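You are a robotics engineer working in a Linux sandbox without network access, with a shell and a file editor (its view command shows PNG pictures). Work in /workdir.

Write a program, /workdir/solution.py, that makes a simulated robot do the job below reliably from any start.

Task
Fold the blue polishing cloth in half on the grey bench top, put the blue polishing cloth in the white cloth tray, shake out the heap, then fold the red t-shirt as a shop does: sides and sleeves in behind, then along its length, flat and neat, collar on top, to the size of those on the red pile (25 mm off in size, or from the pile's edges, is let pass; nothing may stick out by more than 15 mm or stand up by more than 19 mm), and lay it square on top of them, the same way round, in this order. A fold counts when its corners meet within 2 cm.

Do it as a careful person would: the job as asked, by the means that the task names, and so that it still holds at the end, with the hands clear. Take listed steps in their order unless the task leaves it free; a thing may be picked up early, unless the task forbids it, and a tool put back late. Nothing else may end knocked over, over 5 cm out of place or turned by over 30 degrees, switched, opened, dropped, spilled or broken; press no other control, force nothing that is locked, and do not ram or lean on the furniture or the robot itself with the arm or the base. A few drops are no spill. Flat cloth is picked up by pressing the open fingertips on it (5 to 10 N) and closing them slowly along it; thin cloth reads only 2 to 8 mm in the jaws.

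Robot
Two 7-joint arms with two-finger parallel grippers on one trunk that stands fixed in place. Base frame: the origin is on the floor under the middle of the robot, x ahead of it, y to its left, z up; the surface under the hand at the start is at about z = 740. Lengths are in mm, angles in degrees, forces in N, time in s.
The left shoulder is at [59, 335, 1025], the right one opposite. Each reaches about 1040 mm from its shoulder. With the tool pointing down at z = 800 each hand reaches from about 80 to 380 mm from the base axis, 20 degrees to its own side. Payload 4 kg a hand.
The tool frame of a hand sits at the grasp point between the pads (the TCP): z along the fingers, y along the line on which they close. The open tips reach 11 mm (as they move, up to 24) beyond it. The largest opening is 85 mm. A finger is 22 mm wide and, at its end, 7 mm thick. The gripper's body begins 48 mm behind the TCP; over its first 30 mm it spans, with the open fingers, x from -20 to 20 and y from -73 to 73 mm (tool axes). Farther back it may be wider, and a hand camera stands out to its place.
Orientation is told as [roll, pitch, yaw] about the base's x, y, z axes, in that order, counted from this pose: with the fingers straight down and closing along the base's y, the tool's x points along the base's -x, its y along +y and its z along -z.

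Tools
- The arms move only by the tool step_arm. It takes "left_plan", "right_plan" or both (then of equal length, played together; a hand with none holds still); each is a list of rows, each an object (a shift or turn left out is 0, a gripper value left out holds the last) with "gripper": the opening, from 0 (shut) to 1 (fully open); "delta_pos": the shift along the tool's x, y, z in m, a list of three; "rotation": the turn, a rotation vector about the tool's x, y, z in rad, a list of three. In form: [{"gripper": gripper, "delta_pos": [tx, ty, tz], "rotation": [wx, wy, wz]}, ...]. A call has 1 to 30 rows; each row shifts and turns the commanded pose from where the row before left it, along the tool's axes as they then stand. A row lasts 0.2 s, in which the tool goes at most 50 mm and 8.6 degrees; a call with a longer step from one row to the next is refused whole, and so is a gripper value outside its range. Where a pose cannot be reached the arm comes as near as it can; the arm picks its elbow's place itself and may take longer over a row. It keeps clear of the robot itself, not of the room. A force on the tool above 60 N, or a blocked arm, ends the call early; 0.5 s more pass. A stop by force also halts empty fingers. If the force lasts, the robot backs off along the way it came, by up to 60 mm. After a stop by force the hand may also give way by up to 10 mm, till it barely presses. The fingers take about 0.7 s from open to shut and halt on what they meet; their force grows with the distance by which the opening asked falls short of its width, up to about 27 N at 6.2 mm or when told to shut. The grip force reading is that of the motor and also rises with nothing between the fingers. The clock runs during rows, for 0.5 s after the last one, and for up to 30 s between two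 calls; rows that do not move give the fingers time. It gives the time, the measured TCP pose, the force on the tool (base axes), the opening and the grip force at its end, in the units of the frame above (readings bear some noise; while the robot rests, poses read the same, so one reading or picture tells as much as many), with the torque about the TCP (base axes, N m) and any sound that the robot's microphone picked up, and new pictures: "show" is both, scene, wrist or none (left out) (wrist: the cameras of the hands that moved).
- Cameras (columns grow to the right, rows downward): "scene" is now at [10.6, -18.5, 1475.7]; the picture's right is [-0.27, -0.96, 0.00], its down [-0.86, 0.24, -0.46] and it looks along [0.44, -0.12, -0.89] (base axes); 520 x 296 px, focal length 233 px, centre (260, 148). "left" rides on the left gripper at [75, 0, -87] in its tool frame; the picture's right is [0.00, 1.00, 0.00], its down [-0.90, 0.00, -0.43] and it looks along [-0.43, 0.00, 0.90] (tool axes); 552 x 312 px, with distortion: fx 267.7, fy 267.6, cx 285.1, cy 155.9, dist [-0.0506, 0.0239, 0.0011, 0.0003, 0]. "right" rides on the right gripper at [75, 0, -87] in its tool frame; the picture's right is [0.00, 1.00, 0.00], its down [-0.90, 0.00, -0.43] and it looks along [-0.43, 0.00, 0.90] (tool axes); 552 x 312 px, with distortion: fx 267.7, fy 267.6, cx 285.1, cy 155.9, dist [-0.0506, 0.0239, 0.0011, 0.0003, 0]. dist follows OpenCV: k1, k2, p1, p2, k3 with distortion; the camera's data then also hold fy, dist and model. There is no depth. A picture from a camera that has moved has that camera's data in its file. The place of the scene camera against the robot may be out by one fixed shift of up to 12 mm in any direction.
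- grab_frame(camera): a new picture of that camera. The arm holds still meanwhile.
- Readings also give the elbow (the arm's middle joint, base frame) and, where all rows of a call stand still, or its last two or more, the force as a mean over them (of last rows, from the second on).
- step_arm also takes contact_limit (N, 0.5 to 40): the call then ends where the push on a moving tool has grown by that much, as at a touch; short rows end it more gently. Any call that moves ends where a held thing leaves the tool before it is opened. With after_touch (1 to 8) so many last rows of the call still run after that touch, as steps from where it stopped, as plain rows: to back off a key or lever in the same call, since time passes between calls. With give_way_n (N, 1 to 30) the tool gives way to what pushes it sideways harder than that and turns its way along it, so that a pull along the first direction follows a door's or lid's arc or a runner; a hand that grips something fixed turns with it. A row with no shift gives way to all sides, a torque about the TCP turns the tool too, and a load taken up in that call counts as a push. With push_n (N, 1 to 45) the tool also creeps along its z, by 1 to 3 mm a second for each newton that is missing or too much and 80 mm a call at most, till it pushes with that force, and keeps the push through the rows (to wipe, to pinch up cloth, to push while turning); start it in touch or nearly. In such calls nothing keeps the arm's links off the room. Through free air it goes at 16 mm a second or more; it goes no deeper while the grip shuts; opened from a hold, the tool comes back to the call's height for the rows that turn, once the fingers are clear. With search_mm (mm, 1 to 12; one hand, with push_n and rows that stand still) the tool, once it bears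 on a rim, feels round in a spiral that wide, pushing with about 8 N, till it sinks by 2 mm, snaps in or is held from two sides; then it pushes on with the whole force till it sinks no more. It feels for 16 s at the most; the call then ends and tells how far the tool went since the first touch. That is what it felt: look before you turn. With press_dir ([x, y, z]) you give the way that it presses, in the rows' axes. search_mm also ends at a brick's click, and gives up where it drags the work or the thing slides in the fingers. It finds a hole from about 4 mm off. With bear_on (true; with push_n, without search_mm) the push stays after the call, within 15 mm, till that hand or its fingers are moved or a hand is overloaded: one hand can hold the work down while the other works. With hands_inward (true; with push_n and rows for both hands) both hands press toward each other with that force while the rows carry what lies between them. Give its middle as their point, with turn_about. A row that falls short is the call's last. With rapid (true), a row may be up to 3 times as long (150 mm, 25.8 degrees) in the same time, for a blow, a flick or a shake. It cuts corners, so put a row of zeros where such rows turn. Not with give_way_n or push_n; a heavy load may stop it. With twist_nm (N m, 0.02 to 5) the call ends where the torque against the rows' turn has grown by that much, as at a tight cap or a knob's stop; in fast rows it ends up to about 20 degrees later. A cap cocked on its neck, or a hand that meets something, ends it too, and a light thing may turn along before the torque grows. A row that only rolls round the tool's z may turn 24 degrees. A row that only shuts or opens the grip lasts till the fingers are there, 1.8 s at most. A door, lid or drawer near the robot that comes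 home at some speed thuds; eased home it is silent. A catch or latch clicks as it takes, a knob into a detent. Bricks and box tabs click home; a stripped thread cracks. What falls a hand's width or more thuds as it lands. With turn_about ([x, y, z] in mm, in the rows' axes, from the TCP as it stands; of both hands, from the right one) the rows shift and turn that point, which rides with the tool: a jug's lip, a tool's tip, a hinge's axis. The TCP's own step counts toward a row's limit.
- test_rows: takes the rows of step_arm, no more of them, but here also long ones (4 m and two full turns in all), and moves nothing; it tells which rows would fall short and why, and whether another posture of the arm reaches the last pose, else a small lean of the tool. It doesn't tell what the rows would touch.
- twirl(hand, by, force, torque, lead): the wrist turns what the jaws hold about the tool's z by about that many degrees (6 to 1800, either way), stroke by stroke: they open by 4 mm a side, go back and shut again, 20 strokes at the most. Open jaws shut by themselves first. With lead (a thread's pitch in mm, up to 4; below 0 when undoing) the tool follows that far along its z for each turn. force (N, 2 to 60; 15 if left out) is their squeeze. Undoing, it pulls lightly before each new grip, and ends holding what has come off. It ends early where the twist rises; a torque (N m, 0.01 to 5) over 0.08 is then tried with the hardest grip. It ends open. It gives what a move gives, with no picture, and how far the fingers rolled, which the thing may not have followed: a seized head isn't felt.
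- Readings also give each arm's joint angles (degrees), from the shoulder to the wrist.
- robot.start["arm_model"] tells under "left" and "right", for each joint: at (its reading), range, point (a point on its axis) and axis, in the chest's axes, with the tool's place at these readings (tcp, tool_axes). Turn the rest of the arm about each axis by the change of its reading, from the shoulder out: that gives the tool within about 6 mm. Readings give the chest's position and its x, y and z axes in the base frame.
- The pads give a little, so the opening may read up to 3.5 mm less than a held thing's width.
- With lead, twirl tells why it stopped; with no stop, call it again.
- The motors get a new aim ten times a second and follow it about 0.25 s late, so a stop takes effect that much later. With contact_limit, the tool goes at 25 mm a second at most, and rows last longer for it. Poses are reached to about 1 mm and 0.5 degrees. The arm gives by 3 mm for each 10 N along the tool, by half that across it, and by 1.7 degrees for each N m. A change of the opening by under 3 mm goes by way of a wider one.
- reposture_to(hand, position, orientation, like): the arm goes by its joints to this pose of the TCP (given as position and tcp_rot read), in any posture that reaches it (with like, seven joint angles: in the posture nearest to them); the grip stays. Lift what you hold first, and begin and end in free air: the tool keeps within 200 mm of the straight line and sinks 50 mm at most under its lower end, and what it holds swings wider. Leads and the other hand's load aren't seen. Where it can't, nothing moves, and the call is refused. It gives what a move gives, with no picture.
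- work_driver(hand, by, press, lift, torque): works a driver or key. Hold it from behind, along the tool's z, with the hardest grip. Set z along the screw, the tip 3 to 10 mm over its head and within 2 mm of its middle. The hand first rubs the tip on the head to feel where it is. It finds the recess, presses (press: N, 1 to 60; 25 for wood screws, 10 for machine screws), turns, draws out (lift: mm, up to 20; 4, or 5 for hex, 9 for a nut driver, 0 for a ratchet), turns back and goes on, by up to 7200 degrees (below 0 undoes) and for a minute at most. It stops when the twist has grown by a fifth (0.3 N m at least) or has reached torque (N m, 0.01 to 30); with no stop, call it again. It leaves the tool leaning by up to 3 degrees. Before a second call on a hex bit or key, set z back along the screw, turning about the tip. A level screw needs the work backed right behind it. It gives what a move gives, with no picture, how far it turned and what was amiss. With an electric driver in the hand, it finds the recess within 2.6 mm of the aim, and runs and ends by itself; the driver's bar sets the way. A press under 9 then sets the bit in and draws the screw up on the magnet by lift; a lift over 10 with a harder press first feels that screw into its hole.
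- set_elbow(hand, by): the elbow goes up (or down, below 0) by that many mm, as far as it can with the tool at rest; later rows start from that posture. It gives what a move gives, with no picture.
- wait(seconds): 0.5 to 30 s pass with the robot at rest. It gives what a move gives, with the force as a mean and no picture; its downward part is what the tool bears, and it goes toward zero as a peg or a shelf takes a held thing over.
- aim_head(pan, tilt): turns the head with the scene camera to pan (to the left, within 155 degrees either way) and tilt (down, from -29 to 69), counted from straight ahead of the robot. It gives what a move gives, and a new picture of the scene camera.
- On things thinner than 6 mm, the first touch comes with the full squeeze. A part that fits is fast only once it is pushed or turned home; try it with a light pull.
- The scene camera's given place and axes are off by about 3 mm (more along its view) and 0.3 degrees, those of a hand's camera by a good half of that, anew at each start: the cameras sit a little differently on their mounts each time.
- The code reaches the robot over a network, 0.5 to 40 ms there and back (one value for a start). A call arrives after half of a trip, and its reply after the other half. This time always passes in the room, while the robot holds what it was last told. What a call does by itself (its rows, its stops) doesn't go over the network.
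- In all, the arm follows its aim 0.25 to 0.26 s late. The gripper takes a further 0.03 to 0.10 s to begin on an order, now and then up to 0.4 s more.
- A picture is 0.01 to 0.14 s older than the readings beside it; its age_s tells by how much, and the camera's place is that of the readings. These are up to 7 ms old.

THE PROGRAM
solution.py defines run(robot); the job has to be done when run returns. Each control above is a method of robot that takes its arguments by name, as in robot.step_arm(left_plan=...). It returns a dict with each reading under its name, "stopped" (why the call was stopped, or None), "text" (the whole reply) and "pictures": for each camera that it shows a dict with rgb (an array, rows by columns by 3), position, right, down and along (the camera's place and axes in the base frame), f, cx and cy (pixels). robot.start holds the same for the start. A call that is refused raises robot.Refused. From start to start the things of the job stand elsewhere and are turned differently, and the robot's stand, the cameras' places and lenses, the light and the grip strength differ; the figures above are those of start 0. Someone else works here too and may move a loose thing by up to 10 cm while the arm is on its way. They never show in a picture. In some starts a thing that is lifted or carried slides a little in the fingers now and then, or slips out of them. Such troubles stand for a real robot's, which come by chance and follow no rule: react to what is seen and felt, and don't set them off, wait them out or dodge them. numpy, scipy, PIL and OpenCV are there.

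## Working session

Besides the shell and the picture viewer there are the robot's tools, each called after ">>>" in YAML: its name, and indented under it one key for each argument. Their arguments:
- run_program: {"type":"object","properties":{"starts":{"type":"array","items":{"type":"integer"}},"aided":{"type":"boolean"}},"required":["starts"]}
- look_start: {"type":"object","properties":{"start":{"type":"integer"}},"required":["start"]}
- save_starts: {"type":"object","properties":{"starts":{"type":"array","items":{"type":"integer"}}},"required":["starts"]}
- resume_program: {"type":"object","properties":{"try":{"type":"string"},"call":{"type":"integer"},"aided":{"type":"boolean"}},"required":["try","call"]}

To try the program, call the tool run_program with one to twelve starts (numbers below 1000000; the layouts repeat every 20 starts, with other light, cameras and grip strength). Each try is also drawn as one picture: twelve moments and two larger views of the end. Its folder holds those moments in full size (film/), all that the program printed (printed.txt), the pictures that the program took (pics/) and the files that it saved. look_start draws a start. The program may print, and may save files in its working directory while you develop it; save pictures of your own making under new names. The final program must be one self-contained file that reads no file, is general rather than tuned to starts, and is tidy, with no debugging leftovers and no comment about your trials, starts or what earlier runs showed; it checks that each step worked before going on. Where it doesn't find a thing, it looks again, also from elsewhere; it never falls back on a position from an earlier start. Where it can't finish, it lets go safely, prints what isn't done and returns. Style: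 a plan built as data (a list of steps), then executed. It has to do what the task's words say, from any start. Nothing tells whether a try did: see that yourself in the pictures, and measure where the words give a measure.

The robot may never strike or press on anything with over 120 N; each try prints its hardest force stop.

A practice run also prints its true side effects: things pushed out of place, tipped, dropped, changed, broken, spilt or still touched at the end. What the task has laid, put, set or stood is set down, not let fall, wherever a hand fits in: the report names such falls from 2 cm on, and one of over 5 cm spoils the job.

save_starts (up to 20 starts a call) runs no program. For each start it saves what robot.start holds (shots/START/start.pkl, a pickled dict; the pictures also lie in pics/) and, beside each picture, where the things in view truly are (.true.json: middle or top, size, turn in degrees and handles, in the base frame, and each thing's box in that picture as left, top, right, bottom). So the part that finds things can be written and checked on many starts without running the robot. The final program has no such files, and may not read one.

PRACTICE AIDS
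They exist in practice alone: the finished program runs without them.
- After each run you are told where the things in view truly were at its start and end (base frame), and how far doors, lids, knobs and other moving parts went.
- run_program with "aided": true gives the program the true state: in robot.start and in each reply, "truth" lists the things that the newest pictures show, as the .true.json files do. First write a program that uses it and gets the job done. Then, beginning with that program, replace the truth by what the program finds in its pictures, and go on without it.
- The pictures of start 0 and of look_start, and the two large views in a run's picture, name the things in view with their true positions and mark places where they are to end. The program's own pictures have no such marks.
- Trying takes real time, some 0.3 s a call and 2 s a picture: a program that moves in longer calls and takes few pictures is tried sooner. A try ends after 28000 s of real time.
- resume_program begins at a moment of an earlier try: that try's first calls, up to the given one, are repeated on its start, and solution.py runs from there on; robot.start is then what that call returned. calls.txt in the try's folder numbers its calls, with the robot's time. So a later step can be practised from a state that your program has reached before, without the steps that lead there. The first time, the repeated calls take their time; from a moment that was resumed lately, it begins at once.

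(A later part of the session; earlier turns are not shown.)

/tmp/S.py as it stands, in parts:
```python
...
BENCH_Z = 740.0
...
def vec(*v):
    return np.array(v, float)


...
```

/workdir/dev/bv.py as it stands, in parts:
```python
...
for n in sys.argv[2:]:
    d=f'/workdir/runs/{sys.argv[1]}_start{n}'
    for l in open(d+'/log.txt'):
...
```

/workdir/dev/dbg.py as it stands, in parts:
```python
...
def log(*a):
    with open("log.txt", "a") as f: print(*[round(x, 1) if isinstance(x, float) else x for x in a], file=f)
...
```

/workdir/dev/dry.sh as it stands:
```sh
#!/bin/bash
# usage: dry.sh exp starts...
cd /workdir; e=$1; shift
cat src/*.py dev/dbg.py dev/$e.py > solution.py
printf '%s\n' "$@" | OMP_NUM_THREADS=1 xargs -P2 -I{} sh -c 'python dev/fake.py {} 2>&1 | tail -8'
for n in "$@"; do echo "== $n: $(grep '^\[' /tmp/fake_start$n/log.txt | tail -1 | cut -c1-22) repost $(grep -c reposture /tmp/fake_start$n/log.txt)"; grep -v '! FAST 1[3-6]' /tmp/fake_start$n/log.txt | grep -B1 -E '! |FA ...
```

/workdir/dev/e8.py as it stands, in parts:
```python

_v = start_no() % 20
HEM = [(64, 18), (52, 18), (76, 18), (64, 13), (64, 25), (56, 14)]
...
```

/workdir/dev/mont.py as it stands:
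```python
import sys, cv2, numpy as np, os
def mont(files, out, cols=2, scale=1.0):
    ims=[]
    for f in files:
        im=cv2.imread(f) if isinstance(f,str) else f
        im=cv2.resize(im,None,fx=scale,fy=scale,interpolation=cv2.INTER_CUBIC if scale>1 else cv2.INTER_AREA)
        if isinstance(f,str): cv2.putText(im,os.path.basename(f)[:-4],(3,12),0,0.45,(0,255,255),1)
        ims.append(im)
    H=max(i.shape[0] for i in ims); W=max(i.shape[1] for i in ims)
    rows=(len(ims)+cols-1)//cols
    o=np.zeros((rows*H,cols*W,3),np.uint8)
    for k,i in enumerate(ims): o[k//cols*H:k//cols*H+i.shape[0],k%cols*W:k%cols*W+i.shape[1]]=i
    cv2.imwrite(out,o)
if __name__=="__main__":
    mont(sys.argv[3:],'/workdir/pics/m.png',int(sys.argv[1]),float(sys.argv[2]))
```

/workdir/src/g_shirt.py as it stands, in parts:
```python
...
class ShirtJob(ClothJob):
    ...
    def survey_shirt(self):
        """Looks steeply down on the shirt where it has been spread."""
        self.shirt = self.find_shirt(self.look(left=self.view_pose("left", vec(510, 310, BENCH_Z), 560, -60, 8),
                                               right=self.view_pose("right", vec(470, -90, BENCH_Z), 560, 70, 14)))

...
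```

View /workdir/pics/m.png

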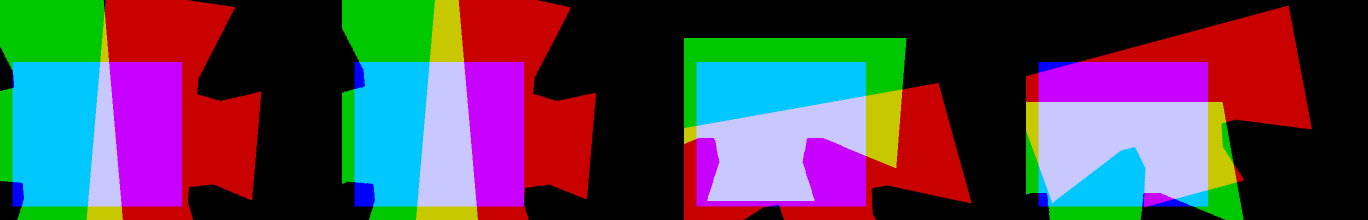

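```bash
cd /workdir; python - <<'E'
def sub(f,a,b,n=1):
    s=open(f).read(); assert a in s,(f,a); open(f,'w').write(s.replace(a,b,n))
sub('src/g_shirt.py','vec(510, 310, BENCH_Z), 560, -60, 8)','vec(510, 325, BENCH_Z), 580, -90, 10)')
sub('src/g_shirt.py','vec(470, -90, BENCH_Z), 560, 70, 14)','vec(480, -20, BENCH_Z), 580, 90, 14)')
E
cat > dev/ed.py <<'E'
def sub(f,a,b,n=1):
    s=open(f).read(); assert a in s,(f,a); open(f,'w').write(s.replace(a,b,n))
def between(f,a,b,new):
    s=open(f).read(); i=s.index(a); j=s.index(b,i+1) if b else len(s); open(f,'w').write(s[:i]+new+s[j:])
E
time LINES_MAX=12 dev/dry.sh e8 0 1 2 3 6 9
```

```text
== 0: [189 15s t=404.3] clos repost 17
RESULT tilts 26.0 25.0
   plan cost parts 10.4 37.5 gap 108.1 15 45 shelf (-29, 9) (-190, 34)
[152] pinch/begin 1 | l [593,117,891] j[1,68,-65,44,44,101,138] | r [307,115,890] j[45,41,-47,98,61,65,-118]
   plan cost 47.9
== 1: [186 16s t=411.1] clos repost 13
[111] pinch/begin 9 | r [707,-128,893] j[16,58,-5,41,4,79,136] 
    ! GAP 24
[112] pinch/begin 1 | l [339,-129,891] j[33,49,-51,79,38,70,-112] | r [707,-128,893] j[16,58,-5,41,4,79,136] 
    ! GAP 24
[113] spread/pinch 6 | l [340,-129,762] j[35,59,-44,86,46,55,-118] | r [706,-127,762] j[16,67,-5,45,5,68,136] 
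    ! GAP 25
== 2: [174 14s t=371.3] clos repost 16
RESULT tilts 32.0 28.0
   plan cost parts 11.1 35.2 gap 92.9 10 45 shelf (-31, 9) (-139, 5)
[137] pinch/begin 1 | l [583,117,890] j[0,69,-65,44,42,102,138] | r [321,117,890] j[76,33,3,98,32,46,-95]
   plan cost 46.3
== 3: [172 14s t=359.6] clos repost 15
== 6: [176 14s t=368.9] clos repost 18
== 9: [184 16s t=399.6] clos repost 15
real	0m48.128s
user	1m31.657s
sys	0m1.981s
```

```bash
cd /workdir; sed -i 's/^_v = start_no() % 20/_v = start_no() % 12/' dev/e8.py; LINES_MAX=6 dev/dry.sh e8 10 11; sed -n '/STEP stack/,/STEP return/p' /tmp/fake_start9/log.txt | sed 's/ F\[[^]]*\]//g' | cut -c1-170 | head -24
```

```text
== 10: [174 15s t=356.4] clos repost 15
[119] fold_side/release 13 | l [642,416,933] j[-15,58,-28,39,24,100,88] | r [641,-178,933] j[19,56,24,41,-23,98,85] 
    ! MISS right 4
== 11: [176 14s t=387.6] clos repost 15
STEP stack 144
[145 13s t=310.9] close_up/begin 11 | l [502,468,1176] o85.0 j[-58,36,-48,53,-11,105,93] | r [440,-540,1221] o85.0 j[-25,8,13,68,-11,92,36]
   see v146_pile [475,-542,784] -21.9 308 261
RESULT tilts 32.0 25.0
[147 14s t=315.2] pinch/begin 19 | l [594,116,891] o85.0 j[12,58,-16,45,5,93,-24] | r [307,117,890] o85.0 j[50,39,-39,98,56,61,-114]
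[148 14s t=316.9] stack/pinch 6 | l [571,116,757] o80.0 j[13,70,-15,46,6,88,-23] | r [332,117,757] o80.0 j[54,52,-29,101,71,49,-130]
[149 14s t=317.6] stack/pinch 1 | l [571,116,756] o80.0 j[13,71,-15,46,6,88,-23] | r [332,117,756] o80.0 j[54,52,-28,101,72,49,-130]
[150 14s t=321.5] stack/pinch 17 | l [576,116,766] o3.0 j[13,71,-15,44,6,90,-23] | r [326,117,766] o3.0 j[54,51,-29,102,70,50,-130]
RESULT mid 80 20 held 3.0 3.0
[151 14s t=325.2] stack/carry 16 | l [572,30,1094] o3.0 j[4,47,-29,41,-16,97,-30] | r [327,-26,1094] o3.0 j[14,4,-52,101,26,65,-64]
[152 14s t=328.1] stack 12 | l [594,36,1093] o3.0 j[0,49,-30,41,-18,94,-26] | r [305,-32,1095] o3.0 j[11,-3,-50,105,17,60,-58]
RESULT taut 241.0 286.1 3.0 3.0
[155 14s t=334.6] stack/carry 30 | l [625,-420,1144] o3.0 j[57,53,7,42,4,15,-110] | r [517,-695,1151] o3.0 j[77,-34,113,84,-16,52,136]
[156 14s t=335.3] stack/carry 1 | l [630,-443,1144] o3.0 j[59,56,12,40,5,10,-113] | r [522,-719,1152] o3.0 j[78,-37,114,81,-15,51,137]
[158 14s t=341.0] stack/carry 26 | l [403,-354,828] o3.0 j[66,53,4,82,-4,3,-122] | r [293,-627,828] o3.0 j[56,-53,126,125,-4,25,161]
[162 14s t=343.5] stack/release 10 | l [387,-340,996] o28.0 j[69,37,7,78,-3,23,-122] | r [272,-626,996] o28.0 j[39,-33,107,116,-14,53,156]
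[163 14s t=354.9] begin/reposture reposture_to | l [502,468,1176] o28.0 j[-44,30,-13,54,-28,109,106]
[164 14s t=360.6] begin/reposture reposture_to | r [440,-542,1220] o28.0 j[-2,9,43,68,-17,94,41]
[165 14s t=361.3] close_up/begin 1 | l [502,468,1176] o85.0 j[-44,30,-13,54,-28,109,106] | r [440,-542,1220] o85.0 j[-2,9,43,68,-17,94,41]
   see v166_pile [475,-542,784] -21.9 308 261
RESULT packet 308.1 261.5 [-0. -0.] -0.0 top None
[167 14s t=365.6] begin/reposture reposture_to | r [382,-702,1021] o85.0 j[-72,45,-6,61,-30,102,127]
[168 14s t=366.3] stack/begin 1 | r [382,-702,1021] o85.0 j[-72,45,-6,61,-30,102,127]
STEP return_tray 169
```

>>> run_program:
  starts: [8,9,10,11,12,13,14,15,16,17,18,19]
  aided: true

```text
start 8: the program ran to its end; ended at 580 s after 254 calls; force stops 0; side effects: none; picture: runs/012_start8/film.png
truly, at the start (base frame, mm): blue polishing cloth middle [722.0, 288.0, 741.0], its own corners [[594.0, 419.0, 742.0], [589.0, 170.0, 741.0], [842.0, 163.0, 741.0], [846.0, 412.0, 741.0]], 100% lying open; grey bench top top [598.0, -165.0, 740.0], turned -90.0 degrees; white cloth tray top [349.0, 229.0, 744.0], turned -94.0 degrees; red t-shirt middle [478.0, -153.0, 794.0], its own corners (two of the hem, then the upper outer ends) [[560.0, -192.0, 742.0], [535.0, -175.0, 742.0], [566.0, -105.0, 766.0], [555.0, -112.0, 741.0]], the middle of its top edge [448.0, -144.0, 827.0], 10% lying open; white cloth tray middle [349.0, 229.0, 752.0], turned -94.0 degrees
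truly, at the end (base frame, mm): blue polishing cloth middle [360.0, 222.0, 746.0], its own corners [[434.0, 346.0, 745.0], [413.0, 98.0, 745.0], [401.0, 93.0, 747.0], [428.0, 340.0, 747.0]], 54% lying open; grey bench top top [598.0, -165.0, 740.0], turned -90.0 degrees; white cloth tray top [346.0, 234.0, 744.0], turned -94.0 degrees; red t-shirt middle [389.0, -583.0, 803.0], its own corners (two of the hem, then the upper outer ends) [[493.0, -460.0, 792.0], [487.0, -724.0, 764.0], [470.0, -620.0, 790.0], [463.0, -521.0, 791.0]], the middle of its top edge [552.0, -599.0, 789.0], 30% lying open; white cloth tray middle [346.0, 234.0, 752.0], turned -94.0 degrees

start 9: the program ran to its end; ended at 416 s after 180 calls; force stops 0; side effects: none; picture: runs/012_start9/film.png
truly, at the start (base frame, mm): blue polishing cloth middle [722.0, 288.0, 741.0], its own corners [[594.0, 419.0, 742.0], [589.0, 169.0, 741.0], [842.0, 162.0, 741.0], [846.0, 412.0, 741.0]], 100% lying open; grey bench top top [598.0, -165.0, 740.0], turned -90.0 degrees; white cloth tray top [411.0, 205.0, 744.0], turned -113.0 degrees; red t-shirt middle [462.0, -133.0, 784.0], its own corners (two of the hem, then the upper outer ends) [[368.0, -140.0, 743.0], [472.0, -114.0, 742.0], [381.0, -258.0, 752.0], [393.0, -73.0, 741.0]], the middle of its top edge [571.0, -164.0, 744.0], 12% lying open; white cloth tray middle [411.0, 205.0, 752.0], turned -113.0 degrees
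truly, at the end (base frame, mm): blue polishing cloth middle [421.0, 191.0, 746.0], its own corners [[527.0, 286.0, 745.0], [431.0, 56.0, 745.0], [429.0, 56.0, 746.0], [520.0, 287.0, 747.0]], 54% lying open; grey bench top top [598.0, -165.0, 740.0], turned -90.0 degrees; white cloth tray top [414.0, 208.0, 744.0], turned -113.0 degrees; red t-shirt middle [466.0, -555.0, 802.0], its own corners (two of the hem, then the upper outer ends) [[604.0, -461.0, 793.0], [528.0, -665.0, 789.0], [553.0, -613.0, 788.0], [558.0, -524.0, 801.0]], the middle of its top edge [631.0, -593.0, 789.0], 31% lying open; white cloth tray middle [414.0, 208.0, 752.0], turned -113.0 degrees

start 10: the program ran to its end; ended at 579 s after 243 calls; force stops 0; side effects: sl tray was pushed out of place; picture: runs/012_start10/film.png
truly, at the start (base frame, mm): blue polishing cloth middle [722.0, 288.0, 741.0], its own corners [[594.0, 419.0, 742.0], [589.0, 169.0, 741.0], [842.0, 162.0, 741.0], [846.0, 412.0, 741.0]], 100% lying open; white cloth tray top [400.0, 196.0, 744.0], turned -70.0 degrees; red t-shirt middle [462.0, -157.0, 794.0], its own corners (two of the hem, then the upper outer ends) [[380.0, -118.0, 742.0], [405.0, -136.0, 742.0], [374.0, -205.0, 766.0], [385.0, -198.0, 741.0]], the middle of its top edge [492.0, -167.0, 827.0], 10% lying open; white cloth tray middle [400.0, 196.0, 752.0], turned -70.0 degrees
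truly, at the end (base frame, mm): blue polishing cloth middle [884.0, -586.0, 747.0], its own corners [[943.0, -452.0, 745.0], [923.0, -698.0, 745.0], [929.0, -713.0, 752.0], [941.0, -466.0, 747.0]], 53% lying open; grey bench top top [598.0, -165.0, 740.0], turned -90.0 degrees; white cloth tray top [866.0, -571.0, 744.0], turned -90.0 degrees; red t-shirt middle [517.0, 75.0, 755.0], its own corners (two of the hem, then the upper outer ends) [[419.0, -270.0, 743.0], [516.0, 151.0, 772.0], [648.0, 380.0, 745.0], [604.0, 84.0, 742.0]], the middle of its top edge [662.0, 242.0, 759.0], 30% lying open

start 11: the program ran to its end; ended at 543 s after 220 calls; force stops 0; side effects: none; picture: runs/012_start11/film.png
truly, at the start (base frame, mm): blue polishing cloth middle [722.0, 288.0, 741.0], its own corners [[594.0, 419.0, 742.0], [589.0, 169.0, 741.0], [842.0, 162.0, 741.0], [846.0, 412.0, 741.0]], 100% lying open; white cloth tray top [369.0, 262.0, 744.0], turned -89.0 degrees; red t-shirt middle [462.0, -133.0, 784.0], its own corners (two of the hem, then the upper outer ends) [[368.0, -140.0, 743.0], [472.0, -114.0, 742.0], [381.0, -258.0, 752.0], [393.0, -73.0, 741.0]], the middle of its top edge [571.0, -164.0, 744.0], 12% lying open; white cloth tray middle [369.0, 262.0, 752.0], turned -89.0 degrees
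truly, at the end (base frame, mm): blue polishing cloth middle [377.0, 249.0, 746.0], its own corners [[443.0, 382.0, 745.0], [442.0, 132.0, 745.0], [414.0, 116.0, 745.0], [439.0, 364.0, 747.0]], 56% lying open; grey bench top top [598.0, -165.0, 740.0], turned -90.0 degrees; white cloth tray top [369.0, 263.0, 744.0], turned -90.0 degrees; red t-shirt middle [408.0, -630.0, 798.0], its own corners (two of the hem, then the upper outer ends) [[512.0, -480.0, 791.0], [524.0, -797.0, 742.0], [500.0, -655.0, 794.0], [485.0, -584.0, 791.0]], the middle of its top edge [584.0, -627.0, 790.0], 32% lying open; white cloth tray middle [369.0, 263.0, 752.0], turned -90.0 degrees

start 12: the program ran to its end; ended at 626 s after 254 calls; force stops 0; side effects: none; picture: runs/012_start12/film.png
truly, at the start (base frame, mm): blue polishing cloth middle [722.0, 288.0, 741.0], its own corners [[594.0, 419.0, 742.0], [589.0, 169.0, 741.0], [842.0, 162.0, 741.0], [846.0, 412.0, 741.0]], 100% lying open; grey bench top top [598.0, -165.0, 740.0], turned -90.0 degrees; white cloth tray top [390.0, 195.0, 744.0], turned -98.0 degrees; red t-shirt middle [462.0, -133.0, 784.0], its own corners (two of the hem, then the upper outer ends) [[368.0, -140.0, 743.0], [472.0, -114.0, 742.0], [381.0, -258.0, 752.0], [393.0, -73.0, 741.0]], the middle of its top edge [571.0, -164.0, 744.0], 12% lying open; white cloth tray middle [390.0, 195.0, 752.0], turned -98.0 degrees
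truly, at the end (base frame, mm): blue polishing cloth middle [401.0, 185.0, 747.0], its own corners [[479.0, 311.0, 745.0], [453.0, 63.0, 745.0], [418.0, 50.0, 745.0], [475.0, 292.0, 746.0]], 53% lying open; grey bench top top [598.0, -165.0, 740.0], turned -90.0 degrees; white cloth tray top [391.0, 199.0, 744.0], turned -98.0 degrees; red t-shirt middle [429.0, -524.0, 797.0], its own corners (two of the hem, then the upper outer ends) [[542.0, -404.0, 796.0], [576.0, -625.0, 798.0], [529.0, -572.0, 797.0], [536.0, -441.0, 798.0]], the middle of its top edge [618.0, -512.0, 789.0], 35% lying open; white cloth tray middle [391.0, 199.0, 752.0], turned -98.0 degrees

start 13: the program ran to its end; ended at 638 s after 246 calls; force stops 0; side effects: sl tray was pushed out of place; picture: runs/012_start13/film.png
truly, at the start (base frame, mm): blue polishing cloth middle [722.0, 288.0, 741.0], its own corners [[594.0, 419.0, 742.0], [589.0, 170.0, 741.0], [842.0, 162.0, 741.0], [846.0, 412.0, 741.0]], 100% lying open; grey bench top top [598.0, -165.0, 740.0], turned -90.0 degrees; white cloth tray top [483.0, 169.0, 744.0], turned -91.0 degrees; red t-shirt middle [462.0, -133.0, 784.0], its own corners (two of the hem, then the upper outer ends) [[368.0, -140.0, 743.0], [472.0, -114.0, 742.0], [381.0, -258.0, 752.0], [393.0, -73.0, 741.0]], the middle of its top edge [571.0, -164.0, 744.0], 12% lying open; white cloth tray middle [483.0, 169.0, 752.0], turned -91.0 degrees
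truly, at the end (base frame, mm): blue polishing cloth middle [879.0, -583.0, 747.0], its own corners [[937.0, -454.0, 745.0], [940.0, -704.0, 745.0], [937.0, -699.0, 765.0], [932.0, -458.0, 747.0]], 51% lying open; grey bench top top [598.0, -165.0, 740.0], turned -90.0 degrees; white cloth tray top [866.0, -570.0, 744.0], turned -90.0 degrees; red t-shirt middle [506.0, 47.0, 750.0], its own corners (two of the hem, then the upper outer ends) [[723.0, 321.0, 742.0], [385.0, 390.0, 742.0], [277.0, -10.0, 767.0], [631.0, -36.0, 768.0]], the middle of its top edge [462.0, -51.0, 746.0], 64% lying open

start 14: the program ran to its end; ended at 634 s after 257 calls; force stops 0; side effects: sl tray was pushed out of place; picture: runs/012_start14/film.png
truly, at the start (base frame, mm): blue polishing cloth middle [722.0, 288.0, 741.0], its own corners [[594.0, 419.0, 742.0], [589.0, 169.0, 741.0], [842.0, 162.0, 741.0], [846.0, 412.0, 741.0]], 100% lying open; grey bench top top [598.0, -165.0, 740.0], turned -90.0 degrees; white cloth tray top [472.0, 288.0, 744.0], turned -88.0 degrees; red t-shirt middle [478.0, -178.0, 784.0], its own corners (two of the hem, then the upper outer ends) [[572.0, -170.0, 743.0], [468.0, -196.0, 742.0], [559.0, -53.0, 752.0], [547.0, -237.0, 741.0]], the middle of its top edge [369.0, -146.0, 744.0], 12% lying open; white cloth tray middle [472.0, 288.0, 752.0], turned -88.0 degrees
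truly, at the end (base frame, mm): blue polishing cloth middle [880.0, -575.0, 746.0], its own corners [[937.0, -446.0, 745.0], [941.0, -696.0, 745.0], [944.0, -694.0, 747.0], [931.0, -447.0, 747.0]], 53% lying open; grey bench top top [598.0, -165.0, 740.0], turned -90.0 degrees; white cloth tray top [861.0, -569.0, 744.0], turned -90.0 degrees; red t-shirt middle [488.0, 81.0, 746.0], its own corners (two of the hem, then the upper outer ends) [[349.0, -322.0, 754.0], [589.0, -30.0, 741.0], [338.0, 456.0, 753.0], [765.0, -55.0, 741.0]], the middle of its top edge [651.0, 290.0, 742.0], 64% lying open

start 15: the program ran to its end; ended at 477 s after 208 calls; force stops 0; side effects: none; picture: runs/012_start15/film.png
truly, at the start (base frame, mm): blue polishing cloth middle [722.0, 288.0, 741.0], its own corners [[594.0, 419.0, 742.0], [589.0, 169.0, 741.0], [842.0, 162.0, 741.0], [846.0, 412.0, 741.0]], 100% lying open; grey bench top top [598.0, -165.0, 740.0], turned -90.0 degrees; white cloth tray top [368.0, 244.0, 744.0], turned -98.0 degrees; red t-shirt middle [462.0, -133.0, 784.0], its own corners (two of the hem, then the upper outer ends) [[368.0, -140.0, 743.0], [472.0, -114.0, 742.0], [381.0, -258.0, 752.0], [393.0, -73.0, 741.0]], the middle of its top edge [571.0, -164.0, 744.0], 12% lying open; white cloth tray middle [368.0, 244.0, 752.0], turned -98.0 degrees
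truly, at the end (base frame, mm): blue polishing cloth middle [380.0, 223.0, 746.0], its own corners [[460.0, 343.0, 745.0], [426.0, 96.0, 745.0], [413.0, 91.0, 747.0], [455.0, 336.0, 747.0]], 54% lying open; grey bench top top [598.0, -165.0, 740.0], turned -90.0 degrees; white cloth tray top [370.0, 254.0, 744.0], turned -99.0 degrees; red t-shirt middle [453.0, -561.0, 798.0], its own corners (two of the hem, then the upper outer ends) [[616.0, -459.0, 750.0], [494.0, -731.0, 771.0], [528.0, -638.0, 791.0], [557.0, -533.0, 792.0]], the middle of its top edge [621.0, -632.0, 789.0], 35% lying open; white cloth tray middle [370.0, 254.0, 752.0], turned -99.0 degrees

start 16: the program ran to its end; ended at 750 s after 294 calls; force stops 0; side effects: none; picture: runs/012_start16/film.png
truly, at the start (base frame, mm): blue polishing cloth middle [722.0, 288.0, 741.0], its own corners [[594.0, 419.0, 742.0], [589.0, 169.0, 741.0], [842.0, 162.0, 741.0], [846.0, 412.0, 741.0]], 100% lying open; grey bench top top [598.0, -165.0, 740.0], turned -90.0 degrees; white cloth tray top [451.0, 261.0, 744.0], turned -88.0 degrees; red t-shirt middle [462.0, -157.0, 794.0], its own corners (two of the hem, then the upper outer ends) [[380.0, -118.0, 742.0], [405.0, -136.0, 742.0], [374.0, -205.0, 766.0], [385.0, -198.0, 741.0]], the middle of its top edge [492.0, -167.0, 827.0], 10% lying open; white cloth tray middle [451.0, 261.0, 752.0], turned -88.0 degrees
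truly, at the end (base frame, mm): blue polishing cloth middle [461.0, 246.0, 746.0], its own corners [[517.0, 383.0, 745.0], [528.0, 134.0, 745.0], [508.0, 116.0, 745.0], [516.0, 365.0, 747.0]], 55% lying open; grey bench top top [598.0, -165.0, 740.0], turned -90.0 degrees; white cloth tray top [451.0, 256.0, 744.0], turned -89.0 degrees; red t-shirt middle [470.0, -575.0, 799.0], its own corners (two of the hem, then the upper outer ends) [[586.0, -437.0, 798.0], [602.0, -689.0, 795.0], [550.0, -622.0, 800.0], [537.0, -504.0, 792.0]], the middle of its top edge [659.0, -539.0, 789.0], 35% lying open; white cloth tray middle [451.0, 256.0, 752.0], turned -89.0 degrees

start 17: the program ran to its end; ended at 599 s after 243 calls; force stops 0; side effects: sl tray was pushed out of place; picture: runs/012_start17/film.png
truly, at the start (base frame, mm): blue polishing cloth middle [722.0, 288.0, 741.0], its own corners [[594.0, 419.0, 742.0], [589.0, 169.0, 741.0], [842.0, 162.0, 741.0], [846.0, 412.0, 741.0]], 100% lying open; grey bench top top [598.0, -165.0, 740.0], turned -90.0 degrees; white cloth tray top [415.0, 282.0, 744.0], turned -109.0 degrees; red t-shirt middle [462.0, -157.0, 794.0], its own corners (two of the hem, then the upper outer ends) [[380.0, -118.0, 742.0], [405.0, -136.0, 742.0], [374.0, -205.0, 766.0], [385.0, -198.0, 741.0]], the middle of its top edge [492.0, -167.0, 827.0], 10% lying open; white cloth tray middle [415.0, 282.0, 752.0], turned -109.0 degrees
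truly, at the end (base frame, mm): blue polishing cloth middle [879.0, -581.0, 747.0], its own corners [[942.0, -454.0, 745.0], [936.0, -704.0, 745.0], [931.0, -704.0, 761.0], [937.0, -458.0, 747.0]], 50% lying open; grey bench top top [598.0, -165.0, 740.0], turned -90.0 degrees; white cloth tray top [863.0, -567.0, 744.0], turned -90.0 degrees; red t-shirt middle [490.0, 114.0, 747.0], its own corners (two of the hem, then the upper outer ends) [[286.0, 450.0, 747.0], [667.0, 418.0, 744.0], [821.0, 16.0, 744.0], [312.0, -24.0, 741.0]], the middle of its top edge [526.0, -120.0, 742.0], 77% lying open

start 18: the program ran to its end; ended at 543 s after 222 calls; force stops 0; side effects: none; picture: runs/012_start18/film.png
truly, at the start (base frame, mm): blue polishing cloth middle [722.0, 288.0, 741.0], its own corners [[594.0, 419.0, 742.0], [589.0, 169.0, 741.0], [842.0, 162.0, 741.0], [846.0, 412.0, 741.0]], 100% lying open; grey bench top top [598.0, -165.0, 740.0], turned -90.0 degrees; white cloth tray top [364.0, 271.0, 744.0], turned -84.0 degrees; red t-shirt middle [477.0, -154.0, 794.0], its own corners (two of the hem, then the upper outer ends) [[560.0, -193.0, 742.0], [535.0, -175.0, 742.0], [566.0, -105.0, 766.0], [555.0, -113.0, 741.0]], the middle of its top edge [448.0, -144.0, 827.0], 10% lying open; white cloth tray middle [364.0, 271.0, 752.0], turned -84.0 degrees
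truly, at the end (base frame, mm): blue polishing cloth middle [385.0, 257.0, 746.0], its own corners [[434.0, 390.0, 745.0], [457.0, 142.0, 745.0], [456.0, 142.0, 747.0], [426.0, 389.0, 747.0]], 54% lying open; grey bench top top [598.0, -165.0, 740.0], turned -90.0 degrees; white cloth tray top [368.0, 270.0, 744.0], turned -86.0 degrees; red t-shirt middle [419.0, -533.0, 799.0], its own corners (two of the hem, then the upper outer ends) [[505.0, -398.0, 789.0], [481.0, -691.0, 741.0], [483.0, -614.0, 793.0], [535.0, -397.0, 788.0]], the middle of its top edge [567.0, -554.0, 789.0], 32% lying open; white cloth tray middle [368.0, 270.0, 752.0], turned -86.0 degrees

start 19: the program ran to its end; ended at 610 s after 261 calls; force stops 0; side effects: sl tray was pushed out of place; picture: runs/012_start19/film.png
truly, at the start (base frame, mm): blue polishing cloth middle [722.0, 288.0, 741.0], its own corners [[594.0, 419.0, 742.0], [589.0, 169.0, 741.0], [842.0, 162.0, 741.0], [846.0, 412.0, 741.0]], 100% lying open; grey bench top top [598.0, -165.0, 740.0], turned -90.0 degrees; white cloth tray top [463.0, 231.0, 744.0], turned -92.0 degrees; red t-shirt middle [462.0, -133.0, 784.0], its own corners (two of the hem, then the upper outer ends) [[368.0, -140.0, 743.0], [472.0, -114.0, 742.0], [381.0, -258.0, 752.0], [393.0, -73.0, 741.0]], the middle of its top edge [571.0, -164.0, 744.0], 12% lying open; white cloth tray middle [463.0, 231.0, 752.0], turned -92.0 degrees
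truly, at the end (base frame, mm): blue polishing cloth middle [887.0, -579.0, 746.0], its own corners [[944.0, -450.0, 745.0], [952.0, -699.0, 745.0], [953.0, -697.0, 747.0], [935.0, -450.0, 747.0]], 53% lying open; grey bench top top [598.0, -165.0, 740.0], turned -90.0 degrees; white cloth tray top [870.0, -570.0, 744.0], turned -90.0 degrees; red t-shirt middle [519.0, 138.0, 751.0], its own corners (two of the hem, then the upper outer ends) [[506.0, 127.0, 750.0], [351.0, -251.0, 765.0], [496.0, 243.0, 751.0], [596.0, 449.0, 747.0]], the middle of its top edge [628.0, 347.0, 747.0], 37% lying open; folded red t-shirt middle [497.0, -528.0, 777.0], turned -73.0 degrees
```

```bash
cd /workdir; cat > dev/sum.sh <<'E'
#!/bin/bash
r=$1; shift
for n in "$@"; do echo -n "== $n: "; sed -n "/STEP ${FROM:-}/,\$p" /workdir/runs/${r}_start$n/log.txt | grep -E 'RESULT|! ' | grep -v 'as much as was asked' | grep -E "${G:-.}" | sed -E 's/RESULT //; s/; the commanded pose.*//; s/ +/ /g; s/([0-9]{2,})\.[0-9]/\1/g; s/, /,/g' | cut -c1-${W:-100} | tr '\n' ';'; echo; done
E
dev/sum.sh 012 8 9 10 11 12 13 14 15 16 17 18 19
cat > dev/pv.py <<'E'
"""packets: pv.py run starts..."""
import sys,glob,cv2,re,numpy as np
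from mont import mont
ims=[]
for n in sys.argv[2:]:
    d=f'/workdir/runs/{sys.argv[1]}_start{n}' if ':' not in n else '/workdir/runs/%s_start%s'%tuple(n.split(':'))
    L=[m for l in open(d+'/log.txt') for m in [re.match(r'\s+see (v\d+_pile) (\S+) (\S+) (\d+) (\d+)',l)] if m]
    m=L[-2]; c=eval(m[2]); u,v=(538-c[1])/2,(1026-c[0])/2; s=1.7
    M=cv2.getRotationMatrix2D((u,v),-float(m[3]),s); M[:,2]+=(175-u,205-v)
    im=cv2.warpAffine(cv2.imread(f'{d}/{L[-1][1]}.jpg'),M,(350,410),flags=cv2.INTER_CUBIC)
    im=np.clip(im*1.35,0,255).astype(np.uint8)
    cv2.rectangle(im,(int(175-68.5*s),int(205-95*s)),(int(175+68.5*s),int(205+85*s)),(0,255,0),1)
    cv2.putText(im,n,(3,14),0,0.5,(0,255,255),1)
    side=cv2.imread(d+'/side.jpg')
    if side is not None: im=np.vstack([im,np.clip(side[10:200,110:460]*1.35,0,255).astype(np.uint8)])
    ims.append(im)
mont(ims,'/workdir/pics/m.png',4)
E
python dev/pv.py 012 8 9 11 12 15 16 18
```

```text
== 8: span 0 0 259;span 1 0 703;span 2 0 738;width 718;neck 6.3 -13 area 105;span 0 1 659;width 671;neck 5.8 -34 area 185;span 0 2 780;width 767;neck 2.8 -37 area 214;flat 2.8 -37 up hem -405 -26 794 area 214;flat 1.8 -95 up hem -666 80 442 area 298;flat 2.7 -96 up hem -660 65 453 area 293;fold 1 64 25 held 5.1 3.7;pull 26 4.2;fold -1 76 18 held 6.4 3.3;pull 26 4.2;strip [155,152,151,152,153] [-144,-143,-139,-139,-148] top 765;tilts 23 8.6;mid 64 20 held 7.4 8.0;taut 250 267 6.7 7.4; ! left short: row 30 (row 30: the arm would meet the other arm; short by 12 mm and 4.0 degrees); ! left short: row 1 (row 1: the arm would meet the other arm; short by 12 mm and 4.0 degrees);packet 340 338 [-1. -1.] 1.2 top 854;
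== 9: span 0 0 300;span 1 0 772;width 758;neck 2.3 -42 area 223;flat 2.3 -42 up hem -422 -38 764 area 223;flat 2.1 -96 up hem -663 36 463 area 313;fold 1 56 14 held 5.5 3.7;pull 10 0.6;fold -1 64 13 held 6.0 4.0;pull 10 0.6;strip [143,142,142,149,147] [-145,-143,-146,-147,-148] top 765;tilts 26 14;mid 80 20 held 8.5 8.8;taut 250 260 7.5 8.1;packet 354 334 [-7. -4.] -0.6 top 839;
== 10: span 0 0 299;span 1 0 712;span 2 0 744;width 722;neck 2.1 42 area 214;flat 2.1 42 down hem -419 36 678 area 214;flat 4.1 -92 down hem -616 -36 393 area 253;flat 6.2 -10 down hem -433 -156 577 area 274;FAILED lay_flat the t-shirt's neck does not lie open;span 0 0 699;span 1 0 689;span 2 0 723;width 707;neck 6.3 176 area 213;span 0 1 704;width 702;neck 5.6 -29 area 193;span 0 2 694;width 707;neck 6.4 -92 area 204;span 0 3 703;
== 11: span 0 0 299;span 1 0 713;span 2 0 689;span 3 0 747;width 722;neck 6.2 176 area 159;span 0 1 742;width 776;neck 3.0 -34 area 205;flat 3.0 -34 down hem -375 -12 776 area 205;flat 3.2 -88 up hem -643 68 424 area 291;fold 1 52 18 held 4.8 3.4;pull 26 0.7;fold -1 56 14 held 4.8 4.3;pull 26 3.5;strip [151,152,154,161,153] [-133,-131,-128,-135,-138] top 772;tilts 35 7.1;mid 80 34 held 4.9 7.6;taut 215 245 4.9 7.2;packet 366 331 [-13. -9.] 1.5 top 836;
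== 12: span 0 0 299;span 1 0 726;span 2 0 702;span 3 0 675;width 720;neck 4.9 -12 area 172;span 0 1 703;width 711;neck 6.0 -177 area 138;span 0 2 744;width 746;neck 3.2 -44 area 174;flat 3.2 -44 up hem -390 69 687 area 174;flat 4.7 -95 up hem -661 48 391 area 277;flat 2.0 -93 up hem -652 68 455 area 295;fold 1 52 18 held 3.8 4.4;pull 10 0.1;fold -1 64 18 held 4.5 3.0;pull 10 1.3;strip [149,143,141,146,153] [-142,-138,-136,-138,-147] top 769;tilts 17 16;mid 64 20 held 6.4 6.3;taut 239 270 6.4 6.3;packet 371 342 [10. -2.] 0.1 top 822;
== 13: span 0 0 299;span 1 0 710;span 2 0 752;width 722;neck 6.3 -178 area 182;span 0 1 746;width 751;neck 2.2 43 area 216;flat 2.2 43 down hem -404 39 738 area 216;flat 5.7 -104 down hem -604 -99 371 area 249;FAILED lay_flat the t-shirt's neck does not lie open;span 0 0 733;span 1 0 758;width 767;neck 3.2 43 area 232;flat 3.2 43 down hem -421 65 763 area 232;flat 4.6 -172 down hem -453 -77 564 area 254;flat 5.3 -172 up hem -520 -10 387 area 220;flat 4.0 -96 down hem -567 -55 396 area 237;flat 5.1 -21 up hem -425 -86 520 area 222;
== 14: span 0 0 258;span 1 0 735;span 2 0 738;width 742;neck 5.9 47 area 183;span 0 1 777;width 777;neck 3.7 43 area 213;flat 3.7 43 down hem -394 42 770 area 213;flat 4.7 -95 down hem -622 -63 392 area 253;flat 6.0 -90 up hem -590 50 411 area 263;FAILED lay_flat the t-shirt's neck does not lie open;span 0 0 714;span 1 0 734;span 2 0 772;width 778;neck 1.6 39 area 239;flat 1.6 39 down hem -434 30 718 area 239;flat 5.9 -96 down hem -622 -70 386 area 269;FAILED lay_flat the t-shirt's neck does not lie open;span 0 0 712;span 1 0 782;width 771;neck 2.4 40 area 220;flat 2.4 40 down hem -411 26 758 area 220;
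== 15:  ! stopped in row 3 (right hand): the held thing left the tool;FAILED stow_cloth the robot stopped (stopped in row 3 (right hand): the held thing left the tool; ! stopped in row 3 (right hand): the held thing left the tool;FAILED stow_cloth the robot stopped (stopped in row 3 (right hand): the held thing left the tool;span 0 0 299;span 1 0 749;width 734;neck 2.8 -38 area 198;flat 2.8 -38 up hem -390 -17 752 area 198;flat 2.9 -94 up hem -632 55 464 area 286;fold 1 64 25 held 5.5 3.6;pull 10 0.1; ! left short: row 9 (row 9: joint 4 at its end ; short by 9.0 mm and 0.0 degrees);fold -1 64 13 held 5.0 3.7;pull 10 1.9;strip [148,147,145,148,155] [-144,-128,-120,-137,-155] top 774;tilts 30 16;mid 80 34 held 7.5 7.8;taut 199 244 6.5 7.6;packet 361 346 [9. 2.] -0.8 top 825;
== 16: span 0 0 297;span 1 0 723;span 2 0 769;width 776;neck 3.0 38 area 216;flat 3.0 38 down hem -412 32 751 area 216;flat 5.7 6.6 down hem -433 103 564 area 261;FAILED lay_flat the t-shirt's neck does not lie open;span 0 0 721;span 1 0 785;width 788;neck 2.8 42 area 235;flat 2.8 42 down hem -463 18 663 area 235;flat 5.1 96 down hem -572 41 342 area 239;flat 3.4 83 up hem -603 17 427 area 263;flat 3.5 -98 up hem -649 -35 410 area 266;fold 1 56 14 held 5.6 4.1;pull 18 1.2;fold -1 64 25 held 3.8 4.2;pull 18 1.5;strip [148,145,150,150,144] [-158,-151,-150,-152,-152] top 767;tilts 27 20;mid 64 20 held 8.1 6.7;taut 260 279 7.1 6.0;packet 368 344 [ 9. -1.] 0.5 top 823;FAILED return_tray the right hand holds nothing;
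== 17: span 0 0 300;span 1 0 697;span 2 0 717;width 719;neck 4.2 53 area 183;flat 4.2 53 down hem -638 -229 28 area 183;flat 4.6 -92 down hem -569 14 417 area 242;flat 5.8 84 up hem -551 4.5 422 area 234;FAILED lay_flat the t-shirt's neck does not lie open;span 0 0 691;span 1 0 690;span 2 0 723;width 765;neck 6.5 175 area 113;span 0 1 728;width 732;neck 6.1 171 area 178;span 0 2 760;width 791;neck 5.4 40 area 209;flat 5.4 40 down hem -389 31 782 area 209;flat 5.9 -97 down hem -593 -37 393 area 270;FAILED lay_flat the t-shirt's neck does not lie open;
== 18:  ! stopped in row 4 (right hand): the held thing left the tool;FAILED stow_cloth the robot stopped (stopped in row 4 (right hand): the held thing left the tool;span 0 0 260;span 1 0 675;span 2 0 769;width 777;neck 2.7 -40 area 209;flat 2.7 -40 up hem -391 -21 770 area 209;flat 2.5 -95 up hem -659 36 373 area 270;flat 2.4 -93 up hem -660 35 405 area 281;fold 1 76 18 held 6.4 4.0;pull 10 1.1;fold -1 64 18 held 7.3 3.1;pull 10 1.5;strip [161,162,154,165,171] [-133,-130,-130,-132,-144] top 781;tilts 20 20;mid 64 34 held 7.0 8.3;taut 219 251 4.9 7.7;packet 340 349 [1. 2.] -0.0 top 837;
== 19: span 0 0 298;span 1 0 683; ! stopped in row 6 (left hand): the held thing left the tool;FAILED shake_out the robot stopped (stopped in row 6 (left hand): the held thing left the tool;span 0 0 685;span 1 0 706;span 2 0 759;width 747;neck 3.4 -37 area 215;flat 3.4 -37 down hem -402 -43 764 area 215;flat 5.8 -92 down hem -623 -19 458 area 280;FAILED lay_flat the t-shirt's neck does not lie open;span 0 0 727;span 1 0 732;span 2 0 721;width 719;neck 5.5 177 area 181;span 0 1 679;width 678;neck 6.3 -5.6 area 241;span 0 2 710;width 736;neck 5.4 -48 area 174;flat 5.4 -48 down hem -601 293 61 area 174;flat 5.8 95 down hem -559 137 396 area 208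;FAILED lay_flat the t-shirt's neck does not lie open;span 0 0 732;
```

View /workdir/pics/m.png

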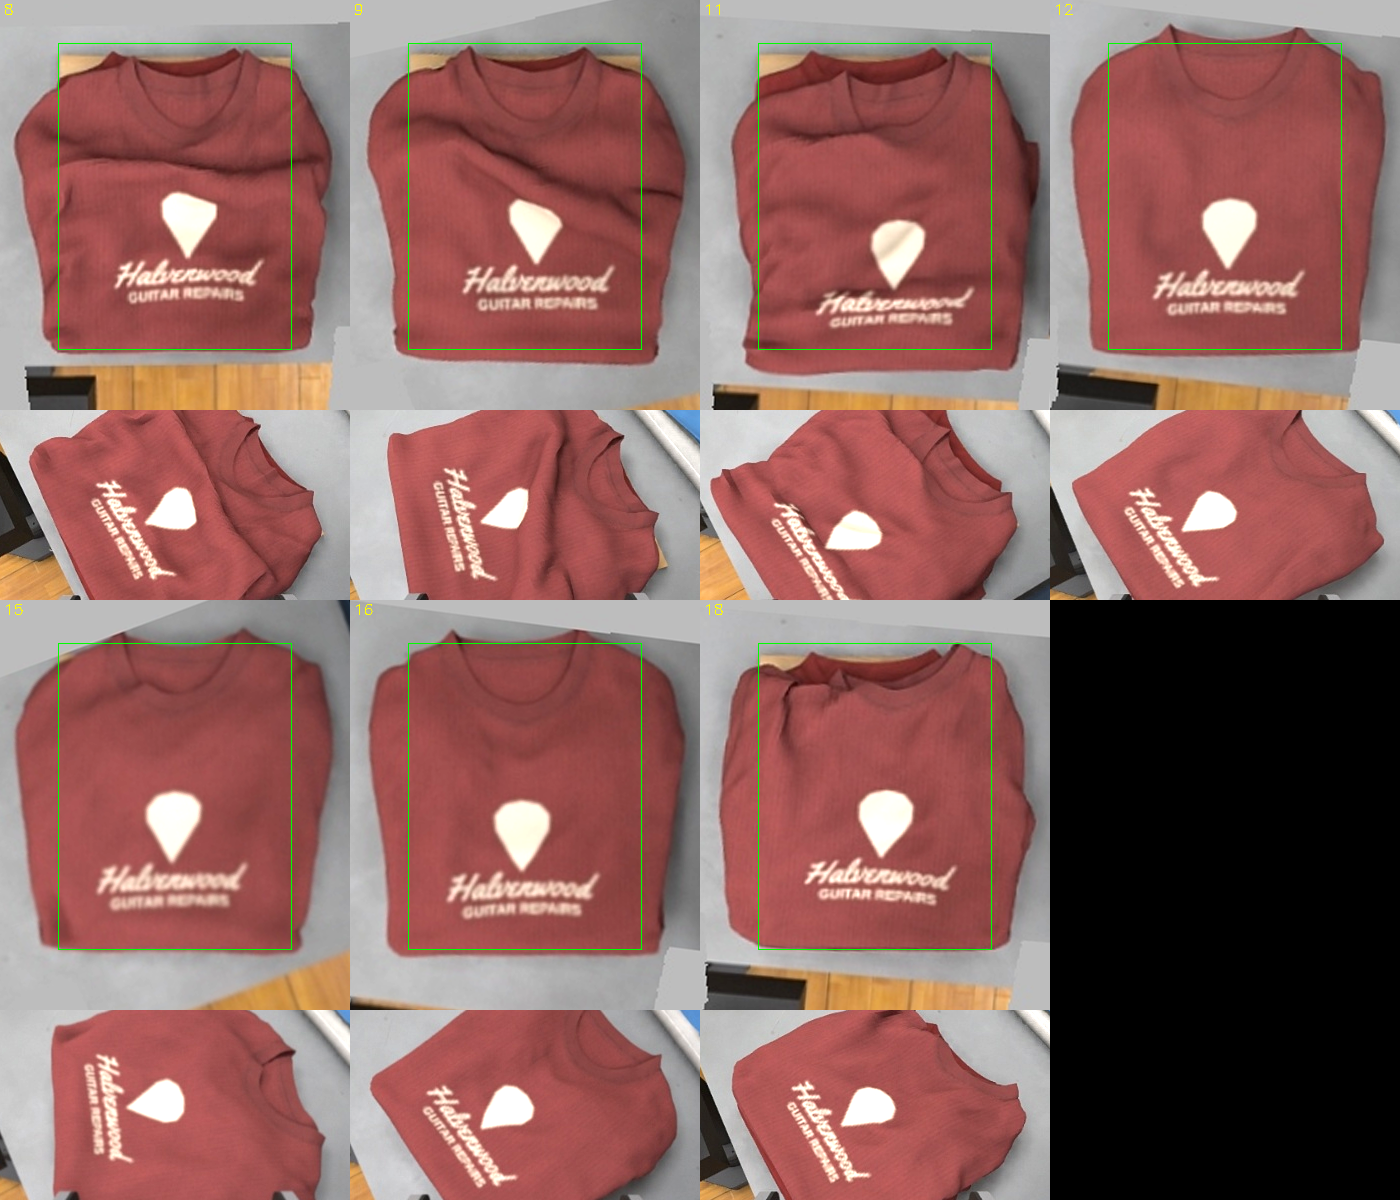

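```bash
cd /workdir; cat > dev/hv.py <<'E'
import sys,glob,cv2,re,json,numpy as np
from mont import mont
ims=[]
for n in sys.argv[2:]:
    d=f'/workdir/runs/{sys.argv[1]}_start{n}'
    fs=sorted(glob.glob(d+'/pics/*.png')); sc=[f for f in fs if 'scene' in f][-3:]
    for f,box in zip(sc,((190,20,370,220),(300,20,480,220),(300,80,480,280))):
        ims.append(cv2.resize(cv2.imread(f)[box[1]:box[3],box[0]:box[2]],None,fx=2,fy=2,interpolation=cv2.INTER_CUBIC))
    r=cv2.imread(fs[fs.index(sc[0])+1]); ims.append(r[:,100:460])
mont([np.clip(i*1.3,0,255).astype(np.uint8) for i in ims],'/workdir/pics/m.png',4)
E
python dev/hv.py 012 12 15; for n in 12 15; do sed -n '/RESULT strip/,/RESULT packet/p' runs/012_start$n/log.txt | grep -E 'T shirt|stack/carry|stack [0-9]' | sed 's/ j\[[^]]*\]//g' | cut -c1-150; grep -B30 'RESULT strip' runs/012_start$n/log.txt | grep 'T shirt' | tail -1; done
```

```text
STEP stack 213
   T shirt [[648,414,742],[472,434,742],[523,-68,746],[444,-41,741]] neck [447,-188,742] top 776.0 open 0.5
[223 2560s t=553.2] stack/carry 17 | l [619,52,1132] F[0.8,-0.1,-1.5] o6.4 | r [376,-3,1134] F[0.4,-0.8,-1.2] o6.3
   T shirt [[610,43,815],[410,11,808],[503,16,872],[540,16,857]] neck [499,-13,775] top 1136.0 open 0.1
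[224 2583s t=556.0] stack 12 | l [634,54,1131] F[-2.5,0.3,-0.7] o6.4 | r [360,-6,1134] F[1.8,-0.2,-1.0] o6.3 
   T shirt [[616,43,815],[392,11,808],[489,8,872],[557,10,857]] neck [501,-10,779] top 1136.0 open 0.1
[227 2647s t=562.7] stack/carry 27 | l [585,-367,1175] F[0.1,-0.8,-0.7] o5.3 | r [622,-640,1183] F[0.3,1.8,-1.0] o5.9
   T shirt [[616,-395,872],[632,-614,862],[641,-538,920],[633,-432,916]] neck [650,-500,843] top 1186.0 open 0.1
[229 2718s t=569.2] stack/carry 30 | l [270,-410,824] F[2.5,1.4,2.8] o5.3 | r [292,-680,823] F[1.6,0.1,5.5] o5.5
   T shirt [[543,-404,796],[577,-625,799],[530,-572,797],[536,-441,798]] neck [618,-512,789] top 828.0 open 0.3
   T shirt [[648,441,742],[475,456,742],[522,-90,746],[443,-62,741]] neck [445,-210,742] top 769.0 open 0.6
STEP stack 163
   T shirt [[649,404,743],[464,414,742],[532,-79,745],[514,-34,762]] neck [461,-180,742] top 781.0 open 0.5
[173 1386s t=398.7] stack/carry 17 | l [625,46,1125] F[-0.3,-0.3,0.2] o6.5 | r [420,12,1125] F[-0.2,0.8,-0.9] o7.6
   T shirt [[639,26,811],[402,15,831],[512,15,849],[554,20,876]] neck [518,-22,773] top 1134.0 open 0.1
[174 1416s t=401.8] stack 12 | l [650,48,1122] F[0.0,-0.3,-1.0] o6.5 | r [400,10,1126] F[1.0,0.3,-0.6] o7.6
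   T shirt [[656,27,810],[386,17,832],[496,18,851],[571,24,878]] neck [521,-8,776] top 1136.0 open 0.1
[177 1517s t=409.1] stack/carry 30 | l [661,-463,1168] F[0.1,-0.8,-0.6] o6.0 | r [576,-707,1179] F[-0.5,1.2,-0.6] o7.6
   T shirt [[698,-478,873],[588,-730,890],[628,-635,908],[655,-546,946]] neck [651,-604,845] top 1185.0 open 0.1
[178 1533s t=410.5] stack/carry 3 | l [669,-492,1166] F[0.0,-0.8,-1.3] o6.0 | r [580,-737,1180] F[0.8,0.7,-0.7] o7.6
   T shirt [[707,-507,876],[598,-760,891],[634,-665,910],[664,-575,950]] neck [660,-632,848] top 1185.0 open 0.1
[180 1625s t=417.8] stack/carry 30 | l [384,-398,857] F[0.2,-0.1,-0.3] o5.1 | r [300,-630,856] F[-0.4,-0.2,-0.3] o7.6
   T shirt [[624,-458,748],[499,-730,771],[532,-637,791],[564,-533,792]] neck [625,-633,789] top 865.0 open 0.3
[181 1648s t=419.5] stack/carry 2 | l [359,-389,829] F[0.8,-1.0,1.6] o5.5 | r [275,-620,828] F[1.2,0.3,1.8] o7.6
   T shirt [[616,-459,751],[494,-731,771],[528,-638,791],[557,-533,793]] neck [621,-632,789] top 836.0 open 0.3
   T shirt [[654,435,743],[472,450,742],[526,-105,745],[508,-61,763]] neck [452,-205,742] top 775.0 open 0.5
```

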